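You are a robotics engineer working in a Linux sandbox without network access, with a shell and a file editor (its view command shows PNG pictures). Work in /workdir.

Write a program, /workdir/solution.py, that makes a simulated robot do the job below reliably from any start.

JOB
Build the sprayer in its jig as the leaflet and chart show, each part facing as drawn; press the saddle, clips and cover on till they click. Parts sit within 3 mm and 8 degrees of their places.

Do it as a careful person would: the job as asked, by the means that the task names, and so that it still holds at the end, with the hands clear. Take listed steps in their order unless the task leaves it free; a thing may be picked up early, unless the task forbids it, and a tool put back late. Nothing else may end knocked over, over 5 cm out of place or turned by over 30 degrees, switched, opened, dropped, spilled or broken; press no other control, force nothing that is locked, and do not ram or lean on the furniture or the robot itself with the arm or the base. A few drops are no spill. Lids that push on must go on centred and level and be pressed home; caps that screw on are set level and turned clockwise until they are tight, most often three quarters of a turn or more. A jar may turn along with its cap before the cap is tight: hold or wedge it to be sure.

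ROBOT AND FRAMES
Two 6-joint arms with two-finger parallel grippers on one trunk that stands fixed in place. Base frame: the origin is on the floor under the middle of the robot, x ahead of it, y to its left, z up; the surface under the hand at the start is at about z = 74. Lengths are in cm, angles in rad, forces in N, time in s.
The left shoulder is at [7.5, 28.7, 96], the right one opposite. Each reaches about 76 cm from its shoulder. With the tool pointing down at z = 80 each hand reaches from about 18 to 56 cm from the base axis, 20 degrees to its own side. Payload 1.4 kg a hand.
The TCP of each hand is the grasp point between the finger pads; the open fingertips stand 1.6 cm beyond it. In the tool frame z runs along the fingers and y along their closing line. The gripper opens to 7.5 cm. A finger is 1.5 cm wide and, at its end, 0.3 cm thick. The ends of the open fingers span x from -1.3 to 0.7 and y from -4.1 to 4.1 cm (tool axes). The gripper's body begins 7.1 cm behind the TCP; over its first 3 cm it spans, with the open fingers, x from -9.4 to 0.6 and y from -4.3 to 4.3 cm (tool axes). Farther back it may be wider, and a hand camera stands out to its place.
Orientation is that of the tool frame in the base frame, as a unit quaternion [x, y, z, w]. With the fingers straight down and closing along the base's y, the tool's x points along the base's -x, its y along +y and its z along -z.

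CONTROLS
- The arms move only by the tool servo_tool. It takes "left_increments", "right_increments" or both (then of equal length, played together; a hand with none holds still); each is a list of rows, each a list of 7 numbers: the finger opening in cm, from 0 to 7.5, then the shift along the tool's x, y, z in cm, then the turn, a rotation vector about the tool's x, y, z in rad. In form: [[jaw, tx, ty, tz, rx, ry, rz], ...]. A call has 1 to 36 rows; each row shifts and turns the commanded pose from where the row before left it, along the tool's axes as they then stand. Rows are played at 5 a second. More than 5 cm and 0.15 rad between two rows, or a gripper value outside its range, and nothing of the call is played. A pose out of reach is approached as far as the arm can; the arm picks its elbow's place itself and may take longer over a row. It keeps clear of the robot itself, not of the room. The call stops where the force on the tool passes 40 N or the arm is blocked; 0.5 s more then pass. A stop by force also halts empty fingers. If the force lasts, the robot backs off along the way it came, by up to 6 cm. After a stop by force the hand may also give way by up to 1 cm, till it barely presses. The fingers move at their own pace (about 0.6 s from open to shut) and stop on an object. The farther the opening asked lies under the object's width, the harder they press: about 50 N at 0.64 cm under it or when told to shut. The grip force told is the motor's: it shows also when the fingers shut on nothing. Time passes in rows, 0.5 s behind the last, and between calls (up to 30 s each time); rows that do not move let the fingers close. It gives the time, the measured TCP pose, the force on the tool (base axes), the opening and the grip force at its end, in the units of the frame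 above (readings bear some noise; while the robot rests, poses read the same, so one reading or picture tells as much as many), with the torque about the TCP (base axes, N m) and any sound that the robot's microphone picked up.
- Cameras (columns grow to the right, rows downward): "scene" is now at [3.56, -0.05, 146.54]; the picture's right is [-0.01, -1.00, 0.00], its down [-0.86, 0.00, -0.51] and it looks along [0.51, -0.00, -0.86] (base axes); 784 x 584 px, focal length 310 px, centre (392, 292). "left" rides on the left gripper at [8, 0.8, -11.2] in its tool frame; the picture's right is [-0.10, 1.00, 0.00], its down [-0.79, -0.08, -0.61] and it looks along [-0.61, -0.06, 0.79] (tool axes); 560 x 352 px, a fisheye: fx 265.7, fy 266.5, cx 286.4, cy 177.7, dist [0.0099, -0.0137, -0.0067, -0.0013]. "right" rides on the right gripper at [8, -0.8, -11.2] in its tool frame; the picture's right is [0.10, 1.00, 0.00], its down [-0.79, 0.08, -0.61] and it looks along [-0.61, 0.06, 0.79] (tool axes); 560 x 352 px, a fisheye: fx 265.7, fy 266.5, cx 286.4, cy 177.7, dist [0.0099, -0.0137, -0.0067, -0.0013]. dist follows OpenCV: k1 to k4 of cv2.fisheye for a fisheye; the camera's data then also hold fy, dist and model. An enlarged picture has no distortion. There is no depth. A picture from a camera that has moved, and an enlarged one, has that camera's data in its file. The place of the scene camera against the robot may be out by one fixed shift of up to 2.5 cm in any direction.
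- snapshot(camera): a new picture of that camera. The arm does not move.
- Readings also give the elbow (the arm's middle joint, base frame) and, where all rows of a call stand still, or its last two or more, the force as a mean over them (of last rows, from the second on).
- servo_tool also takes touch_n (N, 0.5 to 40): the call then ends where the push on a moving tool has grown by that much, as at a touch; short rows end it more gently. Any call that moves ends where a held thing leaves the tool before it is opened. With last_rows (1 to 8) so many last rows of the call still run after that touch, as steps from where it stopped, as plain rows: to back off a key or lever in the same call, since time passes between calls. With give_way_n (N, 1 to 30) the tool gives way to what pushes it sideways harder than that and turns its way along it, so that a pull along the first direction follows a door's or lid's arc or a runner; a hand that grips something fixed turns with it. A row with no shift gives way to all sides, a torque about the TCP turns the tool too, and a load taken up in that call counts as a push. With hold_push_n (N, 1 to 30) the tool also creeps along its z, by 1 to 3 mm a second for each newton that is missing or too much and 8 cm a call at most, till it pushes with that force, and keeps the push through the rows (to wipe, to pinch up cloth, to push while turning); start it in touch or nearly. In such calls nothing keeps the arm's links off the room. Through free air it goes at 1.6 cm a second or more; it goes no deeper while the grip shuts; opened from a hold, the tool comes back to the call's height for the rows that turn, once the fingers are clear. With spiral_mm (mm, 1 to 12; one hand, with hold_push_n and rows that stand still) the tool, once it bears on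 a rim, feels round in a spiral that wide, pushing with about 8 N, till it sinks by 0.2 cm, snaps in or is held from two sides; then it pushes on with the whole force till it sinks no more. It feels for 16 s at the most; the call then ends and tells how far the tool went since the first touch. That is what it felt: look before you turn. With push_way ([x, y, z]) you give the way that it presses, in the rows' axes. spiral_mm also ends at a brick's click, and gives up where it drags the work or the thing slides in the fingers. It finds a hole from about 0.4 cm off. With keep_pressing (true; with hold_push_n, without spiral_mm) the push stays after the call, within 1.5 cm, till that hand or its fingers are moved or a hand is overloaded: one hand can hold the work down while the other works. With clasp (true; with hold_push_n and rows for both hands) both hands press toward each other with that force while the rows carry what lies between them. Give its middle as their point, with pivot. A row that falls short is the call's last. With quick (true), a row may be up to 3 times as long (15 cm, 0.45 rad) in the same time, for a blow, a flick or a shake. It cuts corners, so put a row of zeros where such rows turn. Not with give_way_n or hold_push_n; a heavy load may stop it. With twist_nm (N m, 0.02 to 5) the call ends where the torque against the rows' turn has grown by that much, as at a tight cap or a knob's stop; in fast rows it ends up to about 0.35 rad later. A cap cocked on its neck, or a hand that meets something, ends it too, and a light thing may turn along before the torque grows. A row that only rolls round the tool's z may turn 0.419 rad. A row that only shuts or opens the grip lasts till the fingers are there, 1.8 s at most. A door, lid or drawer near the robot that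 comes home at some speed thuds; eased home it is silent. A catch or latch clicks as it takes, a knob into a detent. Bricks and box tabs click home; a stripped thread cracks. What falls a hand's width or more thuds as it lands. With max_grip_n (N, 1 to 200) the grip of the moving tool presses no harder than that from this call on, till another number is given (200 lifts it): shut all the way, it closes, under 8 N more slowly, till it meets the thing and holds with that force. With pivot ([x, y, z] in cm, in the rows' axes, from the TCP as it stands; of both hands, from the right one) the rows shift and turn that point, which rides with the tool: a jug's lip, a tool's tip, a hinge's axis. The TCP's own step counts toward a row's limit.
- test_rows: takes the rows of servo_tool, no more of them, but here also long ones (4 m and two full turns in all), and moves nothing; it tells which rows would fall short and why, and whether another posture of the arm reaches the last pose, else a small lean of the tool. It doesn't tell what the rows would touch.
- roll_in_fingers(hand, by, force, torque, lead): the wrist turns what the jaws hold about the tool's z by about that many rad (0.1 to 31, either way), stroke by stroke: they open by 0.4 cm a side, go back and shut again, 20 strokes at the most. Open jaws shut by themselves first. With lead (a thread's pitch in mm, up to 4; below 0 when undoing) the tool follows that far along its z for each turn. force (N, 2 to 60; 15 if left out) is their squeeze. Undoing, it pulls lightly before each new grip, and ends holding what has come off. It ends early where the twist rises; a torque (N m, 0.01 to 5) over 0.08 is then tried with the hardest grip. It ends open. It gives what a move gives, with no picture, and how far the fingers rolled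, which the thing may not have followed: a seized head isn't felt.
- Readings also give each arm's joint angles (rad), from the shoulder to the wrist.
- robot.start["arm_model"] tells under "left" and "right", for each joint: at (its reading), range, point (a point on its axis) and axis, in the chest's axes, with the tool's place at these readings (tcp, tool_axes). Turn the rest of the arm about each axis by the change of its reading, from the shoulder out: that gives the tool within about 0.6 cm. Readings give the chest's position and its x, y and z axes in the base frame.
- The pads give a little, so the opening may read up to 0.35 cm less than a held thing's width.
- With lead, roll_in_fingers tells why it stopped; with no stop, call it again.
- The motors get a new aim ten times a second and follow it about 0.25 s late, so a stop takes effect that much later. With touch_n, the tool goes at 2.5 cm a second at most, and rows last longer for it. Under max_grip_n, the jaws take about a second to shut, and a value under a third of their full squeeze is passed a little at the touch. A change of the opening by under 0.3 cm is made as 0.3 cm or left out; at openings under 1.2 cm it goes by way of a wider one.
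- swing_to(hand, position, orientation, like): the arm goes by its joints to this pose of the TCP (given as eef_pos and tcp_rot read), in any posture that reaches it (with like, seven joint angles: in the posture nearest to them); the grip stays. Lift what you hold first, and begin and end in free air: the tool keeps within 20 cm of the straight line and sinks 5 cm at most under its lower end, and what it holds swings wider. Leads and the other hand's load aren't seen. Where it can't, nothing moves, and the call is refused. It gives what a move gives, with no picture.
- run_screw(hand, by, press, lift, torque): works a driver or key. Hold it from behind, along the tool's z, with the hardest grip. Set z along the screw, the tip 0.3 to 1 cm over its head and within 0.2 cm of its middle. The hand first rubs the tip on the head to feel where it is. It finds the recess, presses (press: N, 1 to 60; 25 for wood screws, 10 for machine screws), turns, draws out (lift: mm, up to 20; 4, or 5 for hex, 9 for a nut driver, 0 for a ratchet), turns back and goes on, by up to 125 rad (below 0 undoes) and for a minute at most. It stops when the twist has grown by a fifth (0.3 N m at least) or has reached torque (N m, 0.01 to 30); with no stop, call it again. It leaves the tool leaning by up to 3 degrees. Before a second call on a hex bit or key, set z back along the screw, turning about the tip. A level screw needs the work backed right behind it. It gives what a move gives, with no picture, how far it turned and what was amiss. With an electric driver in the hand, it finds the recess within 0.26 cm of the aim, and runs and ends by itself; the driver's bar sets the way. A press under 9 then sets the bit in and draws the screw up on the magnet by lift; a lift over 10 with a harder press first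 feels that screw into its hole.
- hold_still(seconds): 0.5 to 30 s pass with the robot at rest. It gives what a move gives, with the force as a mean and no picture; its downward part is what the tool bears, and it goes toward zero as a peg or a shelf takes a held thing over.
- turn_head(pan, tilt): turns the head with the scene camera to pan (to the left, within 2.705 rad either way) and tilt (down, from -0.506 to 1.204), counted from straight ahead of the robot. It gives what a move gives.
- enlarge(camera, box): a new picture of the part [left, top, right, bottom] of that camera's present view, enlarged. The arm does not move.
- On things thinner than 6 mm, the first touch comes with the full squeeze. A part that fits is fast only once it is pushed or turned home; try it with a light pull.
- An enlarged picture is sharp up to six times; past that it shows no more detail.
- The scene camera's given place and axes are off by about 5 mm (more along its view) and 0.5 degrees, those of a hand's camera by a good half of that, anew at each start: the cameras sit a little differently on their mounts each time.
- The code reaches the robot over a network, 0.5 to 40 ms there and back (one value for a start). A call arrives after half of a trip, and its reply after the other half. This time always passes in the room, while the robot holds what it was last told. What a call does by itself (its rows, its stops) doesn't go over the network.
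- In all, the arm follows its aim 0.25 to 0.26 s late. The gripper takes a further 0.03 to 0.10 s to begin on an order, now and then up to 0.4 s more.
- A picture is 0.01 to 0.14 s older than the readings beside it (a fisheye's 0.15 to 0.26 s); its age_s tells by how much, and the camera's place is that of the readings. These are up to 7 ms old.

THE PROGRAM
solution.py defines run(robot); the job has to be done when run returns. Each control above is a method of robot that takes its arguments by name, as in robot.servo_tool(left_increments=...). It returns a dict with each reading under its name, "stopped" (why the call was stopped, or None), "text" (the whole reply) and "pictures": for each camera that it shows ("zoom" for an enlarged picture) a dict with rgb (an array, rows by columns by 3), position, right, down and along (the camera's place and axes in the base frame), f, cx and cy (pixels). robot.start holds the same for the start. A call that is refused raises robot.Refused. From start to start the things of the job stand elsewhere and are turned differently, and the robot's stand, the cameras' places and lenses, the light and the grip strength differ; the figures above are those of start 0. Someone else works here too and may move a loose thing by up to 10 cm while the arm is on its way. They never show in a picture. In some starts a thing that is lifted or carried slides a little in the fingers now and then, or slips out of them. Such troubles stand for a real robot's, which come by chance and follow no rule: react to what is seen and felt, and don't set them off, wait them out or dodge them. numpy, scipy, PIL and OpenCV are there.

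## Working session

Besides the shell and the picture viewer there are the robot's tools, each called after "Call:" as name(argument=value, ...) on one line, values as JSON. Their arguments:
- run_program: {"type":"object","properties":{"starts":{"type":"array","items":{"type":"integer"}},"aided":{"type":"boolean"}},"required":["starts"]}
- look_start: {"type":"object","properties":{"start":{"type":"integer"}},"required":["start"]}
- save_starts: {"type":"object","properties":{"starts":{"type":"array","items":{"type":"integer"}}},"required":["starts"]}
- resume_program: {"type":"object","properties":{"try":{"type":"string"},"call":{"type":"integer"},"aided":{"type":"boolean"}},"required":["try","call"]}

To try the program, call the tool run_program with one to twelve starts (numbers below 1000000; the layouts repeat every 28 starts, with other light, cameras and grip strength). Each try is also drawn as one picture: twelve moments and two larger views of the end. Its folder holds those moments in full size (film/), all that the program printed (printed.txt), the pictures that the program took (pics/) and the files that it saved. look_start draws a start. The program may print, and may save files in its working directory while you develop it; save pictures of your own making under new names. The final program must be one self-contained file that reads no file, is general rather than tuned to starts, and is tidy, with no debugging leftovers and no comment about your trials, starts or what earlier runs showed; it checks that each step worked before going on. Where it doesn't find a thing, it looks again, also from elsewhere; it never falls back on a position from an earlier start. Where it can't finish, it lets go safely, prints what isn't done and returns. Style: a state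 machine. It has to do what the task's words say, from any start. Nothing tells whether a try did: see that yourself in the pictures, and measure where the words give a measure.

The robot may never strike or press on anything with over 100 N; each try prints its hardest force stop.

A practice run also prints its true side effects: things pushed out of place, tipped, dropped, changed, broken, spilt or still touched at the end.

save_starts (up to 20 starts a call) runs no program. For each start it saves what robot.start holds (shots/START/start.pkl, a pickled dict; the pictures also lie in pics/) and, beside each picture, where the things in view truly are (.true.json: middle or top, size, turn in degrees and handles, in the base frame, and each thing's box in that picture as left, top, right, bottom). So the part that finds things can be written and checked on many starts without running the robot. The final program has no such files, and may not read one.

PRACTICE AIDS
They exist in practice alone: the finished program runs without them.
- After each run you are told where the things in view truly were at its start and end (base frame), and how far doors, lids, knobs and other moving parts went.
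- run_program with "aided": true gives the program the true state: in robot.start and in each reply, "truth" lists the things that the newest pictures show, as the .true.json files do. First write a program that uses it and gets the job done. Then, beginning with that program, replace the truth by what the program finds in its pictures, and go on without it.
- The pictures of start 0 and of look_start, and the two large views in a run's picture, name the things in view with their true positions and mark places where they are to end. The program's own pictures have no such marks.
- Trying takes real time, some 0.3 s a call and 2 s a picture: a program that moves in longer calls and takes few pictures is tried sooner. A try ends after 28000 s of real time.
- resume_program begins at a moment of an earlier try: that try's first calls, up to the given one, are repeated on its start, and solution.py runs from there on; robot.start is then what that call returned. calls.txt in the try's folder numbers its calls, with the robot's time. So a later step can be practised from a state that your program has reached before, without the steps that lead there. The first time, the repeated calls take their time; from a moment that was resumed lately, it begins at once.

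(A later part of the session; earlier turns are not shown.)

```bash
cd /workdir; cat src/c_fit.py src/d_arm.py
```

```text
# ---------------------------------------------------------------- pictures and model fitting

# Colour of each paint as (log red/green, log blue/green) once grey is balanced, and its tolerance.
HUES = {'red': (1.35, -0.05, 0.30), 'orange': (0.52, -1.0, 0.26), 'brass': (0.26, -1.15, 0.26),
        'yellow': (0.22, -1.2, 0.22), 'green': (-0.80, -0.65, 0.30), 'teal': (-1.0, -0.04, 0.30),
        'blue': (-0.55, 0.56, 0.26), 'navy': (-0.30, 0.72, 0.24), 'purple': (0.31, 0.62, 0.26),
        'table': (-0.36, 0.37, 0.26)}


def chroma(colours):
    c = np.log(np.maximum(colours, 0) + 0.025)
    return c[..., 0] - c[..., 1], c[..., 2] - c[..., 1]


def likeness(colours, paint):
    """How well balanced colours, scaled to a table brightness of 0.3, fit a paint (0 to 1)."""
    name = PAINTS[paint]
    u, v = chroma(colours)
    strength = np.hypot(u, v)
    if name in HUES:
        u0, v0, tolerance = HUES[name]
        off = np.arctan2(u * v0 - v * u0, u * u0 + v * v0)
        share = strength / math.hypot(u0, v0)
        return np.exp(-0.5 * (off / tolerance) ** 2) * np.clip((share - 0.2) / 0.25, 0, 1)
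    if name == 'any':
        return np.ones(u.shape, np.float32)
    light = colours.mean(-1)
    plain = np.exp(-0.5 * (strength / (0.45 if name == 'silver' else 0.25)) ** 2)
    if name in ('black', 'hand'):
        return plain * np.clip((0.46 - light) / 0.2, 0, 1)
    if name in ('white', 'cream'):
        return plain * np.clip((light - 0.2) / 0.15, 0, 1)
    return plain


class View:
    """An undistorted picture, colour balanced, with its camera's pose."""

    def __init__(self, picture, gain=(1, 1, 1)):
        axes = np.stack([picture[k] for k in ('right', 'down', 'along')], 1)
        u, _, v = np.linalg.svd(axes)
        self.T = pose(u @ v, picture['position'])
        self.f, self.centre = picture['f'], np.array([picture['cx'], picture['cy']]) - 0.5
        self.rgb = picture['rgb'].astype(np.float32) * (np.float32(gain) / 255)
        self.size = np.array(self.rgb.shape[1::-1])
        self.blurred = {}
        self.others = []

    def smooth(self, sigma):
        if sigma not in self.blurred:
            self.blurred[sigma] = cv2.GaussianBlur(self.rgb, (0, 0), sigma)
        return self.blurred[sigma]

    def project(self, points):
        c = apply(inv(self.T), points)
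        return self.centre + self.f * c[..., :2] / np.maximum(c[..., 2:], 1e-3)

    def rays(self, pixels):
        d = (np.asarray(pixels, float) - self.centre) / self.f
        return unit(np.concatenate([d, np.ones(d.shape[:-1] + (1,))], -1)) @ self.T[:3, :3].T

    def on_level(self, pixels, z):
        rays, eye = self.rays(pixels), self.T[:3, 3]
        return eye + rays * ((z - eye[2]) / rays[..., 2:])

    def scale(self, point):
        """Pixels per cm at a point."""
        return self.f / max(1.0, (point - self.T[:3, 3]) @ self.T[:3, 2])

    def shows(self, pixels, margin=3):
        return ((pixels > margin) & (pixels < self.size - 1 - margin)).all(-1)

    def colours(self, pixels, sigma=0.6):
        flat = pixels.reshape(len(pixels), -1, 2).astype(np.float32)
        out = cv2.remap(self.smooth(sigma), flat[..., 0], flat[..., 1], cv2.INTER_LINEAR,
                        borderMode=cv2.BORDER_REPLICATE)
        return out.reshape(pixels.shape[:-1] + (3,))


Edges = namedtuple('Edges', 'points pixels normals paints contrast weights index along')


def visible_edges(solid, T, view, step=5.0, most=900):
    """Points on the solid's edges that the view should show, with what lies on both sides."""
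    eye = view.T[:3, 3]
    ends, normals = apply(T, solid.edges), solid.edge_normals @ T[:3, :3].T
    facing = (normals * (eye - ends.mean(1))[:, None]).sum(2) > 0
    outline = facing[:, 0] ^ facing[:, 1]
    ahead = ((ends - eye) @ view.T[:3, 2] > 1.5).all(1)
    flat = view.project(ends)
    inside = ((flat.max(1) > 0) & (flat.min(1) < view.size)).all(1)
    crease = facing.all(1) & ~solid.edge_smooth & (solid.edge_bevel < 0.12)
    index = np.flatnonzero((outline | crease) & ahead & inside & solid.edge_sharp)
    length = np.minimum(np.linalg.norm(flat[index, 1] - flat[index, 0], axis=1), 900)
    step = max(step, length.sum() / (3 * most))
    counts = np.diff(np.floor(np.r_[0, np.cumsum(length / step)]).astype(int))
    first = np.repeat(np.cumsum(counts) - counts, counts)
    along = (np.arange(counts.sum()) - first + 0.5) / np.repeat(counts, counts)
    index = np.repeat(index, counts)
    run = ends[index, 1] - ends[index, 0]
    sharp = ends[index, 0] + along[:, None] * run
    pixels = view.project(sharp)
    tangent = unit(view.project(sharp + 0.01 * unit(run)) - pixels)
    across = np.c_[tangent[:, 1], -tangent[:, 0]]
    pair = normals[index]
    outward = unit(np.cross(run, sharp - eye))
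    outward *= np.where((outward * pair.sum(1)).sum(1) < 0, -1, 1)[:, None]
    outward = np.where(outline[index, None], outward, unit(pair.sum(1)))
    core = pair.sum(1) / np.maximum(1 + (pair[:, 0] * pair[:, 1]).sum(1), 0.3)[:, None]
    points = sharp + solid.edge_bevel[index, None] * (outward - core)
    rounded = solid.edge_bevel[index] / np.linalg.norm(run, axis=1)
    keep = view.shows(pixels) & ((np.minimum(along, 1 - along) > rounded) | (rounded > 0.15))
    rows = np.flatnonzero(keep)
    n = len(rows)
    probes = np.vstack([pixels[rows] + s * across[rows] for s in (0, -1.3, 1.3)])
    depth, paint, normal = cast([(solid, T)] + view.others, eye, view.rays(probes))
    depth, paint, normal = depth.reshape(3, n), paint.reshape(3, n), normal.reshape(3, n, 3)
    distance = np.linalg.norm(sharp[rows] - eye, axis=1)
    differs = (paint[1] != paint[2]) | ((normal[1] * normal[2]).sum(1) < 0.85) | (
        np.abs(depth[1] - depth[2]) > 0.7)
    hand = (paint[1:] == PAINT['hand']) & (depth[1:] < distance) & (solid.paints[0] != PAINT['hand'])
    seen = (depth[0] > distance - 0.04) & differs & ~hand.any(0)
    height = eye[2] + depth[1:] * view.rays(pixels[rows])[:, 2]
    contrast = normal[2, :, 2] - normal[1, :, 2] + np.clip(0.5 * (height[1] - height[0]), -0.6, 0.6)
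    contrast = np.where(paint[1] == paint[2], contrast, 0)
    weights = np.where(paint[1] == paint[2], np.clip(np.abs(contrast), 0.15, 0.8), 1.0)
    chosen = np.flatnonzero(seen)
    if len(chosen) > most:
        chosen = chosen[np.linspace(0, len(chosen) - 1, most).astype(int)]
    rows = rows[chosen]
    return Edges(points[rows], view.project(points[rows]), across[rows], paint[1:, chosen].T,
                 contrast[chosen], weights[chosen], index[rows], along[rows])


def edge_evidence(view, edges, reach):
    """Offsets across each edge point at which the picture has a fitting edge, and their strength."""
    stride = max(1.0, reach / 14)
    offsets = np.arange(-reach - 2 * stride, reach + 2.1 * stride, stride)
    tangent = np.c_[-edges.normals[:, 1], edges.normals[:, 0]]
    line = edges.pixels[:, None] + offsets[:, None] * edges.normals[:, None]
    sigma = 0.6 * round(stride)
    colours = sum(view.colours(line + s * tangent[:, None], sigma) for s in (-1.5, 0, 1.5)) / 3
    change = colours[:, 2:] - colours[:, :-2]
    slope = np.linalg.norm(change, axis=2)
    left, mid, right = slope[:, :-2], slope[:, 1:-1], slope[:, 2:]
    peak = (mid >= left) & (mid > right)
    places = offsets[2:-2] + stride * peak * 0.5 * (left - right) / np.minimum(left - 2 * mid + right, -1e-6)
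    floor = 0.025 + 0.09 * colours[:, 2:-2].mean(2)
    strength = peak * mid ** 2 / (mid ** 2 + floor ** 2)
    sides = colours[:, :-4], colours[:, 4:]
    for side in (0, 1):
        for paint in set(edges.paints[:, side]) - {PAINT['any']}:
            rows = np.flatnonzero(edges.paints[:, side] == paint)
            strength[rows] *= 0.1 + 0.9 * likeness(sides[side][rows], paint)
            if PAINTS[paint] in HUES or PAINTS[paint] == 'black':
                rows = rows[edges.paints[rows, 1 - side] == PAINT['any']]
                strength[rows] *= 1 - 0.7 * likeness(sides[1 - side][rows], paint)
    brighter = np.sign(change[:, 1:-1].sum(2))
    wrong = brighter * edges.contrast[:, None] < -0.25
    return places, np.where(wrong, 0.25, 1) * strength * view.shows(line[:, 2:-2], 1)


def edge_jacobian(view, edges, pivot):
    """Pixels that each edge point moves across its edge for a twist about the pivot."""
    c = apply(inv(view.T), edges.points)
    n = edges.normals
    pull = np.c_[n, -(n * c[:, :2]).sum(1) / c[:, 2]] * (view.f / c[:, 2:]) @ view.T[:3, :3].T
    return np.c_[pull, np.cross(edges.points - pivot, pull)]


def matched(places, strength, expected, sigma):
    """Soft choice among each point's candidates: the weight of the match and its offset."""
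    share = strength * np.exp(-0.5 * ((places - expected[:, None]) / sigma) ** 2)
    total = share.sum(1)
    return total / (total + 0.12), (share * places).sum(1) / (total + 1e-9), total


def best_shift(view, edges, reach):
    """The shift of the picture, within reach pixels, that lays most edge points on edges."""
    stride = max(1, round(reach / 22))
    rows = np.linspace(0, len(edges.pixels) - 1, min(350, len(edges.pixels))).astype(int)
    part = Edges(*(a[rows] for a in edges))
    grid = np.arange(-reach, reach + 0.1, stride)
    shifts = np.stack(np.meshgrid(grid, grid), -1).reshape(-1, 2)
    gap = 0.8 * stride + 0.8
    score = np.zeros(len(shifts))
    for paints in {tuple(p) for p in part.paints}:
        k = np.flatnonzero((part.paints == paints).all(1))
        at = part.pixels[k, None] + shifts
        a, b = (view.colours(at + s * part.normals[k, None], 0.6 * stride) for s in (-gap, gap))
        slope = ((a - b) ** 2).sum(2)
        fit = slope / (slope + (0.04 + 0.07 * (a + b).mean(2)) ** 2)
        fit *= (0.1 + 0.9 * likeness(a, paints[0])) * (0.1 + 0.9 * likeness(b, paints[1]))
        fit *= np.where(np.sign((b - a).sum(2)) * part.contrast[k, None] < -0.25, 0.25, 1)
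        score += part.weights[k] @ np.where(view.shows(at, 0), fit, 0.15)
    score *= 1 - 0.15 * (shifts ** 2).sum(1) / reach ** 2
    return shifts[score.argmax()]


Fit = namedtuple('Fit', 'T info score count')


def fit_pose(solid, T, views, info, reach=0.4, pivot=None, search=0.0, mean=None, most=900):
    """The solid's pose that best fits the views.

    info is the information matrix, about the pivot, of the expected pose (mean, else T).
    reach and search are how far, in cm, edges are looked for and the whole is shifted first.
    """
    mean = T if mean is None else mean
    pivot = apply(T, solid.middle) if pivot is None else pivot
    if search:
        view = views[0]
        edges = visible_edges(solid, T, view, most=most)
        if len(edges.pixels) > 8:
            scale = view.scale(edges.points.mean(0))
            shift = best_shift(view, edges, search * scale) / scale
            T = shifted(T, view.T[:3, :2] @ shift)
    total, score, count = info, 0.0, 0
    for span in (reach, reach / 2, reach / 4, 0):
        sets = []
        for view in views:
            edges = visible_edges(solid, T, view, most=most)
            if len(edges.pixels):
                pixels = max(3.0, span * view.scale(edges.points.mean(0)))
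                sets.append((edges.weights, edge_jacobian(view, edges, pivot), pixels,
                             *edge_evidence(view, edges, pixels)))
        if not sets:
            return Fit(T, info, 0.0, 0)
        off = twist_between(mean, T, pivot)
        twist = np.zeros(6)
        for share in (0.6, 0.5, 0.42, 0.35, 0.3, 0.27, 0.27):
            total, pull, hit, count = info.copy(), -info @ off, 0.0, 0.0
            for weights, J, pixels, places, strength in sets:
                sigma = max(0.8, share * pixels)
                sure, offset, _ = matched(places, strength, J @ twist, sigma)
                w = weights * sure / (4 * sigma ** 2) * min(1, 200 / len(J))
                total += J.T @ (w[:, None] * J)
                pull += J.T @ (w * offset)
                hit += weights @ np.minimum(1, 1.6 * matched(places, strength, J @ twist, 1.3)[2])
                count += weights.sum()
            twist = np.linalg.solve(total, pull)
        T, score = moved(T, twist, pivot), hit / count
    return Fit(T, total, score, count)


# ---------------------------------------------------------------- arm kinematics

SIDES = {'left': 1, 'right': -1}
DOWN = np.diag([-1.0, 1.0, -1.0])
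JOINT_LO = np.array([-2.583, -1.535, 0.035, -1.535, 0.035, -2.059])
JOINT_HI = np.array([3.019, 2.059, 3.054, 1.535, 3.106, 2.059])
UPPER_ARM, FOREARM, CRANK = 26.4, math.hypot(24.5, 6), math.atan2(6, 24.5)
LEAST_BEND = 0.12
WRIST_TO_TCP = np.array([-4.4, 0, -16.63])


def shoulder(side):
    return np.array([6, 30 * side, 96.0])


def chain(side, q):
    """The tool's pose, and a point on and the direction of each joint's axis."""
    q = np.asarray(q)
    rot = rz(-side * q[..., 0])
    points = [shoulder(side) + 0 * rot[..., 0], shoulder(side) + 2 * rot[..., 0]]
    axes = [-side * rot[..., 2]] + [rot[..., 1]] * 3
    for angle, link in ((q[..., 1], (0, 0, UPPER_ARM)), (q[..., 2] - np.pi / 2, (24.5, 0, 6)),
                        (q[..., 3] - np.pi / 2, (0, 0, -7.4))):
        rot = rot @ ry(angle)
        points.append(points[-1] + rot @ link)
    axes.append(side * rot[..., 0])
    rot = rot @ rx(side * (q[..., 4] - np.pi / 2)) @ rz(side * q[..., 5])
    T = pose(rot @ DOWN, points[-1] + rot @ WRIST_TO_TCP)
    return T, np.stack(points + points[-1:], -2), np.stack(axes + [side * rot[..., 2]], -2)


def forward(side, q):
    return chain(side, q)[0]


def jacobian(side, q, point):
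    """The twist about a point that each joint gives the tool."""
    _, points, axes = chain(side, q)
    return np.r_[np.cross(axes, point - points).T, axes.T]


def inverse(side, T):
    """Joint angles for a tool pose, and by how many cm the arm could reach farther."""
    rot = T[..., :3, :3] @ DOWN
    x, y, z = np.moveaxis(T[..., :3, 3] - rot @ WRIST_TO_TCP - shoulder(side), -1, 0)
    heading = np.arctan2(y, x)
    local = rz(-heading) @ rot
    pitch = np.arctan2(local[..., 0, 2], local[..., 2, 2])
    out, up = np.hypot(x, y) - 2 + 7.4 * np.sin(pitch), z + 7.4 * np.cos(pitch)
    span = np.hypot(out, up)
    bend = np.arccos(np.clip((span ** 2 - UPPER_ARM ** 2 - FOREARM ** 2) / (2 * UPPER_ARM * FOREARM),
                             -1, math.cos(LEAST_BEND)))
    lean = np.arctan2(out, up) - np.arctan2(FOREARM * np.sin(bend), UPPER_ARM + FOREARM * np.cos(bend))
    q = np.stack([-side * heading, lean, bend + CRANK, pitch + np.pi - lean - bend - CRANK,
                  np.pi / 2 - side * np.arcsin(np.clip(local[..., 1, 2], -1, 1)),
                  side * np.arctan2(local[..., 1, 0], local[..., 1, 1])], -1)
    return q, UPPER_ARM + FOREARM - span
```

```bash
cd /workdir; cat src/e_models.py
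```

```text
# ---------------------------------------------------------------- shapes of the things
# Frame of the sprayer: x from the handle to the barrel, y from the jet to the motor,
# z up from the shell's rim. Each part's own frame has these axes when it is seated.

TABLE_Z = 74.0
PLATE = 1.0
RIM = 2.95
BARREL = 6.0
HANDLE_POSTS = [(2.0, 8.3), (2.0, 0.9), (-8.14, 8.31), (-8.14, 1.3)]
BARREL_POSTS = [(8.15, 10.0), (3.85, 10.0), (7.965, 1.2), (8.05, -9.8), (3.94, -9.8)]


def rounded(x, y, radius, grow=0.0):
    """Outline of a rectangle with round corners, grown on every side."""
    corners = [(x[1] - radius, y[1] - radius), (x[0] + radius, y[1] - radius),
               (x[0] + radius, y[0] + radius), (x[1] - radius, y[0] + radius)]
    angles = (np.arange(4)[:, None] + np.arange(5) / 4) * np.pi / 2
    return (np.array(corners)[:, None] + (radius + grow) * np.stack([np.cos(angles), np.sin(angles)], -1)
            ).reshape(-1, 2)


def handle_outline(grow=0.0, back=2.99):
    return rounded((-9.25, back), (0.19, 9.31), 1.36, grow)


def window_outline(grow=0.0):
    return rounded((-7.23, 1.29), (1.70, 5.70), 0.89, grow)


def loft(loops, paint, sharp=True):
    """A closed band whose cross sections run through the loops, given as (outline, level)."""
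    sections = np.stack([ring(outline, 2, level) for outline, level in loops], 1)
    return [Piece(a, b, paint, sharp=sharp) for a, b in zip(sections, np.roll(sections, -1, 0))]


def chamfered(axis, face, way, thick, span, floor, top, chamfer, paint):
    """A wall that faces against way along the axis, with a lead-in at its top."""
    profile = [(face, floor), (face + way * thick, floor), (face + way * thick, top),
               (face + way * chamfer, top), (face, top - chamfer)]
    return prism(profile, 1 - axis, *span, paint)


def guides(axis, middle, half, thick, span, floor, top):
    return [chamfered(axis, middle + way * half, way, thick, span, floor, top, 0.15, 'grey') for way in (-1, 1)]


def cradle(axis, place, half, bed, ribs, floor, top=-0.05):
    """Ribs across the axis and two end stops round a part with these half sizes."""
    thin = half[axis] < 0.5
    pieces = guides(1 - axis, place[1 - axis], half[1 - axis], 0.21,
                    about(place[axis], min(0.6, half[axis] + 0.21)), floor, -0.4)
    for rib in ribs:
        spans = [about(place[axis], half[axis]), about(rib, 0.205)]
        pieces += guides(axis, place[axis], half[axis], 0.21 if thin else 0.3, spans[1], floor, top)
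        pieces.append(box(spans[axis], spans[1 - axis], (floor, bed), 'grey'))
    return pieces


def ledges(axis, place, reach, bed, floor, top):
    """The two pockets that take the legs of a clip whose width lies along the axis."""
    pieces = []
    for way in (-1, 1):
        spans = [about(place[axis], 0.657), sorted(place[1 - axis] + way * np.array(reach))]
        pieces += guides(axis, place[axis], 0.657, 0.25, spans[1], floor, top)
        pieces.append(box(spans[axis], spans[1 - axis], (floor, bed), 'grey'))
    return pieces


SEATS = {'water pump': (BARREL, 2.053, 0.14), 'pump motor': (BARREL, 6.706, 0.04),
         'inlet valve': (BARREL, -5.994, 0.29), 'inline filter': (BARREL, -2.294, 0.045),
         'brass jet': (BARREL, -9.551, 0.047), 'lamp board': (BARREL, -7.947, 0.05),
         'trigger switch': (2.143, 4.003, 0.27), 'battery cell': (-3.276, 7.509, 0.25),
         'charging board': (-8.09, 4.702, 0.0), 'control board': (-3.022, 0.768, 0.0),
         'far cell clip': (-1.77, 7.509, 0.6), 'near cell clip': (-4.778, 7.509, 0.6),
         'motor saddle': (BARREL, 6.706, 0.64), 'vented cover': (0, 0, 0)}


def shell_solid():
    deep, floor = -2.3, -1.64
    pieces = [rod(1.42, 0, 2.13, 2.89, 'grey', (-6.02, 0.05), bevel=0.1),
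              prism(circle(0.3, (-6.02, 0.05), 8), 0, 1.6, 2.13, 'grey', sharp=False)]
    for way in (-1, 1):
        end = [(3.25, 0), (8.75, 0), (8.5, -1.2), (7.2, -2.2), (4.8, -2.2), (3.5, -1.2)]
        pieces += [box(sorted(BARREL + way * np.array([2.75, 3.05])), (-11.1, 11.1), (-0.5, 0), 'grey'),
                   box(sorted(BARREL + way * np.array([3.05, 3.25])), (-0.24, 9.38), (-0.5, 0), 'grey'),
                   prism(end, 1, *sorted((way * 10.7, way * 11.1)), 'grey')]
    for a in np.arange(8) * np.pi / 8:
        section = [(BARREL + r * math.cos(t), -0.45 - (r - 1.0) * math.sin(t))
                   for r, t in ((2.75, a), (3.05, a), (3.05, a + np.pi / 8), (2.75, a + np.pi / 8))]
        pieces.append(prism(section, 1, -11.1, 11.1, 'grey', sharp=False))
    for outer, inner, low in ((handle_outline(), handle_outline(-0.31), floor),
                              (window_outline(0.31), window_outline(), -1.95)):
        pieces += loft([(outer, low), (outer, 0), (inner, 0), (inner, low)], 'grey')
    pieces += loft([(handle_outline(-0.2), -1.95), (handle_outline(), floor), (window_outline(0.1), floor),
                    (window_outline(0.1), -1.95)], 'grey', sharp=False)
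    for outside, inside, way in ((0.19, 0.5, 1), (9.31, 9.0, -1)):
        pieces += [box((1.4, 2.9), sorted((outside, inside)), (floor, 0), 'grey'),
                   prism([(2.9, inside), (1.9, inside), (2.9, inside + way)], 2, floor, 0, 'grey', sharp=False)]
    for posts, top in ((BARREL_POSTS, 1.165), (HANDLE_POSTS, 1.05)):
        pieces += [rod(0.265, 2, -1.5, top, 'grey', at, sides=12) for at in posts]
    pieces += cradle(0, SEATS['pump motor'], (1.387, 2.136), -1.31, (8.307, 5.104), deep)
    pieces += cradle(0, SEATS['water pump'], (1.336, 1.784), -1.16, (3.252, 1.851), deep)
    pieces += cradle(0, SEATS['inline filter'], (0.935, 1.63), -0.855, (-1.196, -3.39), deep)
    pieces += cradle(0, SEATS['inlet valve'], (0.937, 1.136), -0.76, (-5.243, -6.746), deep)
    pieces += cradle(0, SEATS['brass jet'], (0.835, 0.836), -0.753, (-9.149,), deep)
    pieces += cradle(1, SEATS['lamp board'], (1.738, 0.113), -1.55, (4.546, 7.454), deep)
    pieces += cradle(1, SEATS['battery cell'], (3.294, 0.938), -0.653, (-0.368, -6.184), floor, top=0.26)
    pieces += cradle(0, SEATS['trigger switch'], (0.354, 1.435), -0.75, (5.0, 3.0), floor)
    pieces += cradle(1, SEATS['control board'], (3.548, 0.113), -1.3, (0.187, -6.231), floor)
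    pieces += cradle(0, SEATS['charging board'], (0.113, 2.04), -1.3, (6.41, 3.0), floor)
    for name in ('far cell clip', 'near cell clip'):
        pieces += ledges(0, SEATS[name], (0.956, 1.416), -0.25, floor, 0.15)
    return Solid(pieces + ledges(1, SEATS['motor saddle'], (1.416, 1.877), -0.36, deep, 0.05))


def cover_solid():
    pieces = []
    for radius, top, span in ((3.05, 2.53, (-11.1, 11.1)), (3.25, 2.75, (-0.24, 9.38))):
        dome = [(BARREL + radius * math.cos(a), 0.7 + (top - 0.7) * math.sin(a)) for a in np.linspace(0, np.pi, 17)]
        pieces.append(prism([(BARREL + radius, 0)] + dome + [(BARREL - radius, 0)], 1, *span, 'white'))
    edge = [(0, 0)] + [(0.26 * (1 - math.cos(a)), 1.68 + 0.26 * math.sin(a)) for a in np.linspace(0, np.pi / 2, 4)]
    pieces += loft([(handle_outline(-inset, 4.5), z) for inset, z in edge]
                   + [(window_outline(inset), z) for inset, z in edge[::-1]], 'white')
    return Solid(pieces + [rod(0.32, 2, 1.93, 1.944, 'any', at, sides=12) for at in HANDLE_POSTS])


def jig_solid():
    blocks = [(0, 9.348, 1, (5.04, 8.05)), (0, 9.237, 1, (-10.28, -8.05)), (0, 2.823, -1, (-10.28, -8.05)),
              (1, 9.426, 1, (-5.01, -1.5)), (1, 0.156, -1, (-5.01, -1.5)), (0, -9.293, -1, (3.03, 6.55))]
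    pads = [((-8.84, -7.63), (1.02, 8.57), 1.0), ((4.83, 7.25), (8.05, 9.06), 0.38),
            ((4.83, 7.25), (0.51, 2.53), 0.28), ((4.83, 7.25), (-9.57, -8.56), 0.38)]
    return Solid([box((-11.25, 11.25), (-13.1, 13.1), (-PLATE, 0), 'grey', bevel=0.1)]
                 + [chamfered(axis, face, way, 1.25, span, 0, 2.82, 0.4, 'blue') for axis, face, way, span in blocks]
                 + [box(x, y, (0, height), 'blue') for x, y, height in pads])


def kitting_board(rails, slots):
    """A board with pairs of rails, as (axis, place, half gap, half length, height), and slots."""
    for axis, place, reach in slots:
        for way in (-1, 1):
            rails = rails + [(axis, np.add(place, way * reach * np.eye(2)[1 - axis]), 0.11, 0.25, 1.1)]
    pieces = [box((-5.5, 5.5), (-12.5, 12.5), (-0.8, 0), 'grey', bevel=0.08)]
    for axis, place, gap, length, height in rails:
        for way in (-1, 1):
            spans = [sorted(place[axis] + way * np.array([gap, gap + 0.25])), about(place[1 - axis], length)]
            pieces.append(box(spans[axis], spans[1 - axis], (0, height), 'grey', sharp=False))
    return Solid(pieces)


def arch(axis, outer, inner, half_height, paint):
    """A clip or saddle whose legs stand apart along the axis."""
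    bar = half_height - 0.25
    outlines = [rectangle((-outer, outer), (bar, half_height))]
    for way in (-1, 1):
        outlines.append([(way * outer, bar), (way * outer, -half_height), (way * (inner + 0.135), -half_height),
                         (way * inner, 0.21 - half_height), (way * inner, bar)])
    return [prism(outline, 1 - axis, -0.6, 0.6, paint) for outline in outlines]


def banded(radius, axis, levels, paints):
    return [rod(radius, axis, lo, hi, paint, bevel=0.06 * (lo == levels[0] or hi == levels[-1]))
            for lo, hi, paint in zip(levels, levels[1:], paints)]


Pad = namedtuple('Pad', 'axis span patches')


def pad(axis, half_width, *patches):
    """Two opposite faces that the fingers may hold, with their patches in the other two coordinates."""
    return Pad(axis, (-half_width, half_width), patches)


class Kind:
    """What is known of a sort of part: its shape, where to hold it and its symmetry."""

    def __init__(self, pieces, paint, pads, entry, round_axis=None, two_way=False, snaps=False,
                 weight_at=(0, 0, 0)):
        self.solid = pieces if isinstance(pieces, Solid) else Solid(pieces)
        self.paint, self.pads, self.entry = PAINT[paint], pads, entry
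        self.round_axis, self.two_way, self.snaps = round_axis, two_way, snaps
        self.weight_at = np.array(weight_at, float)
        self.large = self.solid.radius > 8


def square(u, v):
    return (-u, u), (-v, v)


def arch_pads(axis, outer, inner, half_height):
    legs = [(sorted((way * inner, way * outer)), (-half_height, half_height)) for way in (-1, 1)]
    return [pad(axis, outer, square(0.6, half_height)),
            pad(1 - axis, 0.6, ((-outer, outer), (half_height - 0.25, half_height)), *legs)]


def handle_pads(z):
    return [Pad(1, (0.19, 1.70), [((-6.3, 0.4), z)]), Pad(1, (5.70, 9.31), [((-6.3, 0.4), z)]),
            Pad(0, (-9.25, -7.23), [((2.6, 4.8), z)])]


PUMP = Kind([box((-1.29, 1.29), (-0.78, 1.75), (-1.3, 1.3), 'black', bevel=0.15),
             box((-1.29, 1.29), (-1.75, -0.78), (-1.3, 1.3), 'cream', bevel=0.15),
             rod(0.3, 1, -2.29, -1.75, 'cream', (0, -0.11), bevel=0.04, sides=16),
             box((-0.19, 0.19), (0.465, 1.465), (1.3, 1.305), 'white'),
             prism([(-0.64, 0.465), (0.64, 0.465), (0, -0.4)], 2, 1.3, 1.305, 'white')],
            'black', [pad(1, 1.75, square(1.15, 1.15)), pad(0, 1.3, square(1.6, 1.15)),
                      pad(2, 1.3, square(1.15, 1.6))], entry=1.11)
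MOTOR = Kind(banded(1.35, 1, (-2.1, 1.46, 2.1), ('silver', 'red'))
             + [rod(0.35, 1, -2.77, -2.1, 'brass', bevel=0.04, sides=16)],
             'red', [pad(0, 1.35, square(2.0, 0)), pad(1, 2.1, square(1.2, 0.5), square(0.5, 1.2), square(0.9, 0.9))],
             entry=0.91, round_axis=1)
VALVE = Kind([box((-0.9, 0.9), (-1.1, 1.1), (-1.05, 1.05), 'green', bevel=0.13),
              rod(0.35, 0, -2.42, -0.9, 'green', (0, -0.05), bevel=0.05, sides=16)],
             'green', [pad(1, 1.1, square(0.8, 0.95)), pad(0, 0.9, square(1.0, 0.95)), pad(2, 1.05, square(0.8, 1.0))],
             entry=0.71)
FILTER = Kind(banded(0.9, 1, (-1.6, -1.41, -1.11, 1.11, 1.41, 1.6), ('orange', 'white') * 2 + ('orange',)),
              'orange', [pad(0, 0.9, square(1.5, 0)), pad(1, 1.6, square(0.8, 0.3), square(0.3, 0.8), square(0.6, 0.6))],
              entry=0.45, round_axis=1, two_way=True)
JET = Kind(banded(0.8, 1, (-0.8, 0.8), ('brass',))
           + [Piece(ring(circle(0.5, sides=16), 1, -0.8), ring(circle(0.25, sides=16), 1, -1.1), 'black')],
           'brass', [pad(0, 0.8, square(0.75, 0))], entry=0.36, round_axis=1)
LAMP = Kind([box((-1.7, 1.7), (-0.08, 0.08), (-1.6, 1.6), 'navy')]
            + [box(about(0.88 * math.cos(a), 0.18), (-0.26, -0.08), about(0.88 * math.sin(a), 0.16), 'cream', bevel=0.03)
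               for a in np.arange(6) * np.pi / 3],
            'navy', [pad(1, 0.08, square(1.7, 1.6)), pad(0, 1.7, square(0, 1.6))], entry=1.5)
SWITCH = Kind([box((-0.31, 0.31), (-1.4, 1.4), (-1.02, 1.02), 'black', bevel=0.06),
               box((-0.21, 0.21), (-0.3, 0.3), (1.02, 1.28), 'red', bevel=0.05)],
              'black', [pad(0, 0.31, square(1.35, 1.0)), pad(1, 1.4, square(0.25, 1.0))], entry=0.71, two_way=True)
CELL = Kind(banded(0.9, 0, (-3.25, 2.0, 3.13, 3.25), ('purple', 'red', 'purple')),
            'purple', [pad(1, 0.9, square(3.1, 0)), pad(0, 3.25, square(0.8, 0.3), square(0.3, 0.8), square(0.6, 0.6))],
            entry=0.3, round_axis=0)
CHARGER = Kind([box((-0.08, 0.08), (-2, 2), (-1.3, 1.3), 'red'),
                box((-0.39, -0.08), (-0.45, 0.45), (0.02, 0.77), 'silver', bevel=0.03),
                box((-0.22, -0.08), (0.81, 1.2), (0.28, 0.74), 'black')],
               'red', [pad(0, 0.08, square(2.0, 1.3)), pad(1, 2.0, square(0, 1.3))], entry=1.25)
CONTROL = Kind([box((-3.5, 3.5), (-0.08, 0.08), (-1.3, 1.3), 'green'),
                box((0.61, 1.81), (0.08, 0.3), (-0.16, 0.86), 'black', bevel=0.02),
                box((-1.36, -0.67), (0.08, 0.34), (-0.12, 0.52), 'silver', bevel=0.03),
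                box((-2.38, -1.88), (0.08, 0.355), (-0.15, 0.49), 'cream', bevel=0.02)],
               'green', [pad(1, 0.08, square(3.5, 1.3))], entry=1.25)
CLIP = Kind(arch(1, 1.35, 0.95, 0.85, 'teal'), 'teal', arch_pads(1, 1.35, 0.95, 0.85),
            entry=0.4, two_way=True, snaps=True, weight_at=(0, 0, 0.2))
SADDLE = Kind(arch(0, 1.8, 1.45, 1.0, 'yellow'), 'yellow', arch_pads(0, 1.8, 1.45, 1.0),
              entry=0.41, two_way=True, snaps=True, weight_at=(0, 0, 0.3))
SHELL = Kind(shell_solid(), 'grey', handle_pads((-1.6, 0)), entry=2.1, weight_at=(3.0, 1.7, -1.0))
COVER = Kind(cover_solid(), 'white', handle_pads((0, 1.68)), entry=1.17, snaps=True, weight_at=(3.0, 1.7, 1.3))

LEAFLET = [('lower shell', SHELL), ('water pump', PUMP), ('pump motor', MOTOR), ('inlet valve', VALVE),
           ('inline filter', FILTER), ('brass jet', JET), ('lamp board', LAMP), ('trigger switch', SWITCH),
           ('battery cell', CELL), ('charging board', CHARGER), ('control board', CONTROL),
           ('far cell clip', CLIP), ('near cell clip', CLIP), ('motor saddle', SADDLE), ('vented cover', COVER)]

TABLE = Solid([box((-100, 200), (-200, 200), (TABLE_Z - 4, TABLE_Z), 'table', sharp=False)])
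JIG = jig_solid()
KITTING_BOARDS = {
    1: kitting_board([(0, (2.6, 8.05), 1.12, 1.45, 0.5), (0, (2.6, -8.5), 0.82, 1.1, 0.4),
                      (0, (-2.6, -3.0), 0.75, 0.56, 0.4)], [(1, (-2.6, 2.5), 1.45)]),
    -1: kitting_board([(1, (0, 9.8), 0.82, 2.3, 0.4), (0, (2.6, -8.5), 0.38, 1.0, 0.8)],
                      [(1, (0, 4.6), 3.2), (0, (2.6, -1.5), 1.7)])}

# ---------------------------------------------------------------- shape of a hand, in the tool's frame

# Cross sections of a finger: z, back and front edge in x, inner and outer face from the jaw line.
FINGER = np.array([(1.58, -0.58, 0.56, 0.0, 0.23), (-1.2, -3.1, 0.58, 0.03, 0.68), (-3.6, -5.35, 0.6, 0.12, 1.62),
                   (-4.5, -6.5, 0.6, 0.15, 2.0), (-5.3, -9.4, 0.6, 0.2, 2.3), (-7.1, -9.4, 0.6, 0.2, 2.5)])


def finger_at(z, column):
    return np.interp(z, FINGER[::-1, 0], FINGER[::-1, column])


def hand_solid(gap):
    pieces = []
    for way in (-1, 1):
        rings = [[(x, way * (gap / 2 + y), z) for x, y in rectangle((back, front), (inner, outer))]
                 for z, back, front, inner, outer in FINGER]
        pieces += [Piece(a, b, 'hand', bevel=0.06, sharp=a[0][2] > -2) for a, b in zip(rings, rings[1:])]
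    return Solid(pieces + [box((-9.4, 0.7), (-4.6, 4.6), (-10, -6.7), 'hand', sharp=False)])


def camera_mount(side):
    right, along = unit([-0.098 * side, 0.995, 0]), unit([-0.609, -0.06 * side, 0.791])
    return pose(np.stack([right, np.cross(along, right), along], 1), (8, 0.8 * side, -11.18))


def finger_points():
    """Points over the front part of one finger, with y counted from the jaw line."""
    points = []
    for z in np.r_[np.arange(1.6, 0, -0.15), np.arange(0, -4.6, -0.35)]:
        back, front, outer = finger_at(z, 1) - 0.03, finger_at(z, 2) + 0.04, finger_at(z, 4) + 0.04
        across = np.linspace(back, front, 2 + int((front - back) / (0.15 if z > 1.5 else 0.45 if z > -1 else 0.9)))
        points += [(x, outer, z) for x in across] + [(x, 0.0, z) for x in (across if z > 1.5 else (back, front))]
        if z < 0:
            points += [(x, outer / 2, z) for x in (back, front)]
    return np.array(points)


def body_points(side):
    """Points round the gripper's body, the wrist and the camera."""
    palm = [(x, y, z) for x in np.linspace(-9.4, 0.6, 5) for y in np.linspace(-4.5, 4.5, 5) for z in (-7.0, -9.5)
            if z > -8 or abs(y) > 4 or x in (-9.4, 0.6)]
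    heels = [(x, y, z) for x, z in ((-9.4, -5.3), (-7.5, -4.8)) for y in np.linspace(-3.5, 3.5, 5)]
    wrist = [(x, y, z) for z, radius in ((-13, 3.2), (-18, 5.0), (-23, 5.0)) for x, y in circle(radius, (-4.4, 0), 6)]
    cube = apply(camera_mount(side), list(itertools.product((-1.4, 1.4), (-1.4, 1.4), (-2.9, 0))))
    return np.vstack([palm, heels, wrist, cube, [(x, 0.4 * side, -12.5) for x in (2, 5)]])


FINGER_POINTS = finger_points()
BODY_POINTS = {side: body_points(side) for side in (1, -1)}
```

```bash
cd /workdir; cat dev/lib.py dev/util.py dev/rec.py dev/x2.py dev/mkx.sh dev/e4.py
```

```text
import glob as _g
for _f in sorted(_g.glob('/workdir/src/[a-z]_*.py')):
    exec(compile(open(_f).read(),_f,'exec'))
from util import load,save,sheet,runpics
import json,pickle,time
np.set_printoptions(precision=3,suppress=True,linewidth=170)
def draw(view,things,k=1,col=(255,0,0),img=None,gain=1):
    im=cv2.resize(np.clip(view.rgb*255*gain,0,255).astype(np.uint8),None,fx=k,fy=k,interpolation=cv2.INTER_CUBIC) if img is None else img
    for s,T in things:
        e=visible_edges(s,T,view,step=2.5/k,most=9000)
        for p in e.pixels:
            u,v=np.round((p+.5)*k-.5).astype(int)
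            if 0<=u<im.shape[1] and 0<=v<im.shape[0]: im[v,u]=col
    return im
def bundle(build,par,free,obs,reaches=(.3,.2,.12,.08,.05,.04),psig=.3,verbose=True,others=None):
    """obs: list of [view,T,info,Tmean]; refines poses and model parameters"""
    p0=dict(par);free=list(free);m=len(free)
    for reach in reaches:
        S=build(par);dE=np.stack([(build({**par,k:par[k]+1e-3}).edges-S.edges)/1e-3 for k in free]) if m else np.zeros((0,)+S.edges.shape)
        sets=[]
        for o in obs:
            v,T=o[0],o[1];e=visible_edges(S,T,v,step=3,most=2500)
            if len(e.pixels)<5: sets.append(None);continue
            piv=apply(T,S.middle);J=edge_jacobian(v,e,piv)
            d=dE[:,e.index,0]*(1-e.along[:,None])+dE[:,e.index,1]*e.along[:,None]
            Jp=np.einsum('knj,nj->nk',d@T[:3,:3].T,J[:,:3])
            px=max(3,reach*v.scale(e.points.mean(0)))
            sets.append((e,np.c_[J,Jp],px,piv,*edge_evidence(v,e,px)))
        n=6*len(obs)+m;x=np.zeros(n)
        for share in (.6,.5,.42,.35,.3,.27,.27):
            H=np.eye(n)*1e-6;g=np.zeros(n);sc=[]
            H[n-m:,n-m:]+=np.eye(m)/psig**2;g[n-m:]-=np.array([par[k]-p0[k] for k in free])/psig**2
            for i,s in enumerate(sets):
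                if s is None: sc.append(0);continue
                e,J,px,piv,pl,st=s;ix=np.r_[6*i:6*i+6,n-m:n];sg=max(.8,share*px)
                su,of,tot=matched(pl,st,J@x[ix],sg);w=e.weights*su/(4*sg*sg)
                H[np.ix_(ix,ix)]+=J.T@(w[:,None]*J);g[ix]+=J.T@(w*of)
                H[6*i:6*i+6,6*i:6*i+6]+=obs[i][2];g[6*i:6*i+6]-=obs[i][2]@twist_between(obs[i][3],obs[i][1],piv)
                sc.append(e.weights@np.minimum(1,1.6*matched(pl,st,J@x[ix],1.3)[2])/e.weights.sum())
            x=np.linalg.solve(H,g)
        for i,s in enumerate(sets):
            if s: obs[i][1]=moved(obs[i][1],x[6*i:6*i+6],s[3])
        for k,dx in zip(free,x[n-m:]): par[k]+=dx
    sd=np.sqrt(np.diag(np.linalg.inv(H)))[n-m:]
    if verbose:
        print('scores',np.round(sc,2));print(', '.join('%s=%.3f%s'%(k,par[k],'' if s<.02 else '(%.2f)'%s) for k,s in zip(free,sd)))
    return par
def autogain(rgb):
    c=cv2.blur(rgb,(5,5))[::4,::4].reshape(-1,3).astype(np.float32)/255
    u,v=chroma(c);m=(v-u>.4)&(v-u<1.0)&(np.abs(u+v)<.3)
    if m.sum()<50: return np.ones(3)
    return np.ones(3)*np.clip(.3/np.median(c[m].mean(1)),.6,1.5)
def V(f):
    p=load(f);return View(p,autogain(p['rgb']))
def calls(run):
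    """recorded calls of a run; pictures get their file name"""
    import os
    d=f'/workdir/runs/{run}';L=[];f=open(d+'/calls.pkl','rb')
    while True:
        try:L.append(pickle.load(f))
        except EOFError:break
    fs=iter(sorted((f for f in _g.glob(d+'/pics/*.png') if '/000_' not in f),key=lambda f:int(f.split('/')[-1].split('_')[0])))
    for n,(name,k,r,tag) in enumerate(L):
        for c,p in r.get('pictures',{}).items(): p['file']=next(fs,None) if n else f'{d}/pics/000_{c}.png'
    return L
def pic(p):
    from PIL import Image
    return dict(p,rgb=np.array(Image.open(p['file']).convert('RGB')))
def Q(r,h): return np.array(r[h+'_joint angles'])[[0,1,3,4,5,6]]
def mosaic_of(run):
    L=calls(run);tiles=[pic(r['pictures']['zoom']) for n,k,r,t in L if t and t[0]=='tile'];wide=[pic(r['pictures']['scene']) for n,k,r,t in L[1:] if n=='snapshot'][0]
    truth={}
    for n,k,r,t in L[1:12]:
        for x in r.get('truth') or []: truth[x['name'],tuple(x['centre'])]=x
    return wide,tiles,list(truth.values())
import json,numpy as np,cv2
from PIL import Image
def load(path):
    path=path.replace('.png','')
    d=json.load(open(path+'.json'))
    for k in('position','right','down','along','dist'):
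        if k in d:d[k]=np.array(d[k])
    d['rgb']=np.array(Image.open(path+'.png').convert('RGB'))
    return d
def camT(p):
    R=np.stack([p['right'],p['down'],p['along']],1);u,s,v=np.linalg.svd(R)
    T=np.eye(4);T[:3,:3]=u@v;T[:3,3]=p['position'];return T
def proj(p,P):
    T=camT(p);c=(np.asarray(P,float)-T[:3,3])@T[:3,:3]
    return np.stack([p['cx']+p['f']*c[...,0]/c[...,2],p['cy']+p.get('fy',p['f'])*c[...,1]/c[...,2]],-1)
def ortho(p,x0,x1,y0,y1,z,ppc):
    xs=np.arange(x1,x0,-1/ppc);ys=np.arange(y1,y0,-1/ppc)
    P=np.stack([*np.meshgrid(xs,ys,indexing='ij'),np.full((len(xs),len(ys)),z)],-1)
    uv=proj(p,P).astype(np.float32)
    return cv2.remap(p['rgb'],uv[...,0],uv[...,1],cv2.INTER_LINEAR)
def save(a,n='/tmp/a.png'): Image.fromarray(a).save(n)
import glob
def runpics(run):
    """pictures of a run with the log entry that made each"""
    L=[e for e in json.load(open(f'/workdir/runs/{run}/log.json')) if e['pics']]
    fs=[f for f in sorted(glob.glob(f'/workdir/runs/{run}/pics/*.png')) if '/000_' not in f]
    assert len(L)==len(fs),(len(L),len(fs))
    return list(zip(fs,L))
def sheet(ims,cols,name='/tmp/a.png',labels=None):
    h=max(i.shape[0] for i in ims);w=max(i.shape[1] for i in ims);rows=-(-len(ims)//cols)
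    o=np.zeros((rows*h,cols*w,3),np.uint8)
    for k,i in enumerate(ims):
        y,x=(k//cols)*h,(k%cols)*w;o[y:y+i.shape[0],x:x+i.shape[1]]=i
        if labels: cv2.putText(o,str(labels[k]),(x+3,y+16),0,.55,(255,255,0),1,cv2.LINE_AA)
    save(o,name)


# ---- development recorder (not part of the final program)
import pickle as _pk, time as _tm
np.set_printoptions(precision=3, suppress=True, linewidth=170)
class Recorder:
    def __init__(s, robot):
        s._r = robot; s.start = robot.start; s.Refused = robot.Refused; s.n = 0
        s.tag = None; s._f = open('calls.pkl', 'wb'); s._put('start', {}, robot.start); s.last = robot.start; s.tag = None
    def _put(s, name, k, r):
        r = dict(r)
        if 'pictures' in r: r['pictures'] = {c: {a: b for a, b in p.items() if a != 'rgb'} for c, p in r['pictures'].items()}
        _pk.dump((name, k, r, getattr(s, 'tag', None)), s._f); s._f.flush()
    def __getattr__(s, name):
        f = getattr(s._r, name)
        def g(**k):
            try: r = f(**k)
            except s.Refused as e:
                s._put(name, k, {'refused': str(e)}); raise
            s.n += 1; s._put(name, k, r); s.last = r
            return r
        return g
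class X:
    def __init__(s,robot):
        s.robot=Recorder(robot);s.r=robot.start
        s.cmd={h:s.read(h) for h in SIDES};s.jaw={h:7.5 for h in SIDES}
    def read(s,h): return pose(Rotation.from_quat(s.r[h+'_tcp_rot']).as_matrix(),s.r[h+'_eef_pos'])
    def q(s,h): return np.array(s.r[h+'_joint angles'])[[0,1,3,4,5,6]]
    def call(s,name,tag=None,**k):
        s.robot.tag=(tag,{h:s.cmd[h].copy() for h in SIDES});r=getattr(s.robot,name)(**k)
        if 'left_eef_pos' in r:s.r=r
        return r
    def play(s,P,pad=0,tag=None,**k):
        n=max(len(v) for v in P.values())+pad;R={}
        for h,Ts in P.items():
            rows=[];A=s.cmd[h]
            for B in Ts:
                D=inv(A)@B;rows.append([float(v) for v in(s.jaw[h],*D[:3,3],*rotvec(D))]);A=B
            R[h]=rows+[[s.jaw[h],0,0,0,0,0,0]]*(n-len(rows));s.cmd[h]=A.copy()
        for i in range(0,n,36): r=s.call('servo_tool',tag,**{h+'_increments':R[h][i:i+36] for h in R},**k)
        if r['stopped']: print('stopped',r['text'][:400])
        return r
    def path(s,h,T,v=4,w=.14,lift=0):
        sd=SIDES[h];A=s.cmd[h];qa,qb=inverse(sd,A)[0],inverse(sd,T)[0];n=1
        assert ok(h,T),(T,inverse(sd,T))
        while True:
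            f=np.arange(1,n+1)/n;Ts=forward(sd,qa+(qb-qa)*f[:,None])
            Ts[:,2,3]=np.maximum(Ts[:,2,3],A[2,3]*(1-f)+T[2,3]*f+lift*np.sin(np.pi*f));Ts[-1]=T
            D=inv(np.r_[A[None],Ts[:-1]])@Ts
            if all(norm(d[:3,3])<v and norm(rotvec(d))<w for d in D):return list(Ts)
            n+=1
    def go(s,h,T,jaw=None,v=4,w=.14,lift=0,**k):
        if jaw is not None:s.jaw[h]=jaw
        return s.play({h:s.path(h,T,v,w,lift)},**k)
    def park(s,lift=0): s.play({h:s.path(h,tool([24,58*SIDES[h],100]),lift=lift) for h in SIDES})
    def zoom_at(s,cam,P,k,tag=None):
        c=apply(inv(s.read(cam)@CAM(cam)),P);w=k/c[2]/2
        def fish(x,y):
            r=math.hypot(x,y)+1e-9;th=math.atan(r);return 286.4+265.7*th*x/r,177.7+266.5*th*y/r
        x,y=c[0]/c[2],c[1]/c[2]
        (u0,v0),(u1,v1)=fish(x-w,y),fish(x+w,y);v=min(max((v0+v1)/2,10),342)
        return s.call('enlarge',tag,camera=cam,box=[int(max(u0,0)),int(v-10),int(min(u1,560)),int(v+10)])['pictures']['zoom']
def ok(h,T):
    q,a=inverse(SIDES[h],T);return a>.05 and min((q-JOINT_LO).min(),(JOINT_HI-q).min())>.02
def CAM(h):
    s=SIDES[h];r=unit([-.098*s,.995,0]);a=unit([-.609,-.06*s,.791])
    return pose(np.stack([r,np.cross(a,r),a],1),[8,.8*s,-11.18])
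def tool(p,yaw=0,tilt=0,side=0,az=None):
    yaw,tilt,side=np.radians([yaw,tilt,side]);az=yaw if az is None else np.radians(az)
    return pose(rz(az)@ry(-tilt)@rx(side)@rz(yaw-az)@DOWN,p)
def at(P,off,yaw,tilt,side=0,az=None):
    T=tool([0,0,0],yaw,tilt,side,az);T[:3,3]=np.array(P)-T[:3,:3]@off;return T
#!/bin/bash
cd /workdir/dev
cat ../src/a_math.py ../src/d_arm.py rec.py x2.py $1 > ../solution.py
def run(robot):
    x=X(robot);t0=_tm.time()
    x.park()
    r=x.call('turn_head',pan=0,tilt=1.0)
    p=r['pictures']['scene'] if r.get('pictures') else x.call('snapshot',camera='scene')['pictures']['scene']
    w=round(p['f']*784/1760);h=int(w*584/784)
    for j in(-1,0):
        for i in(-2,-1,0,1):
            x.call('enlarge','tile',camera='scene',box=[392+i*w,292+j*h,392+(i+1)*w,292+(j+1)*h])
    print('real',round(_tm.time()-t0),t0%1000)
```

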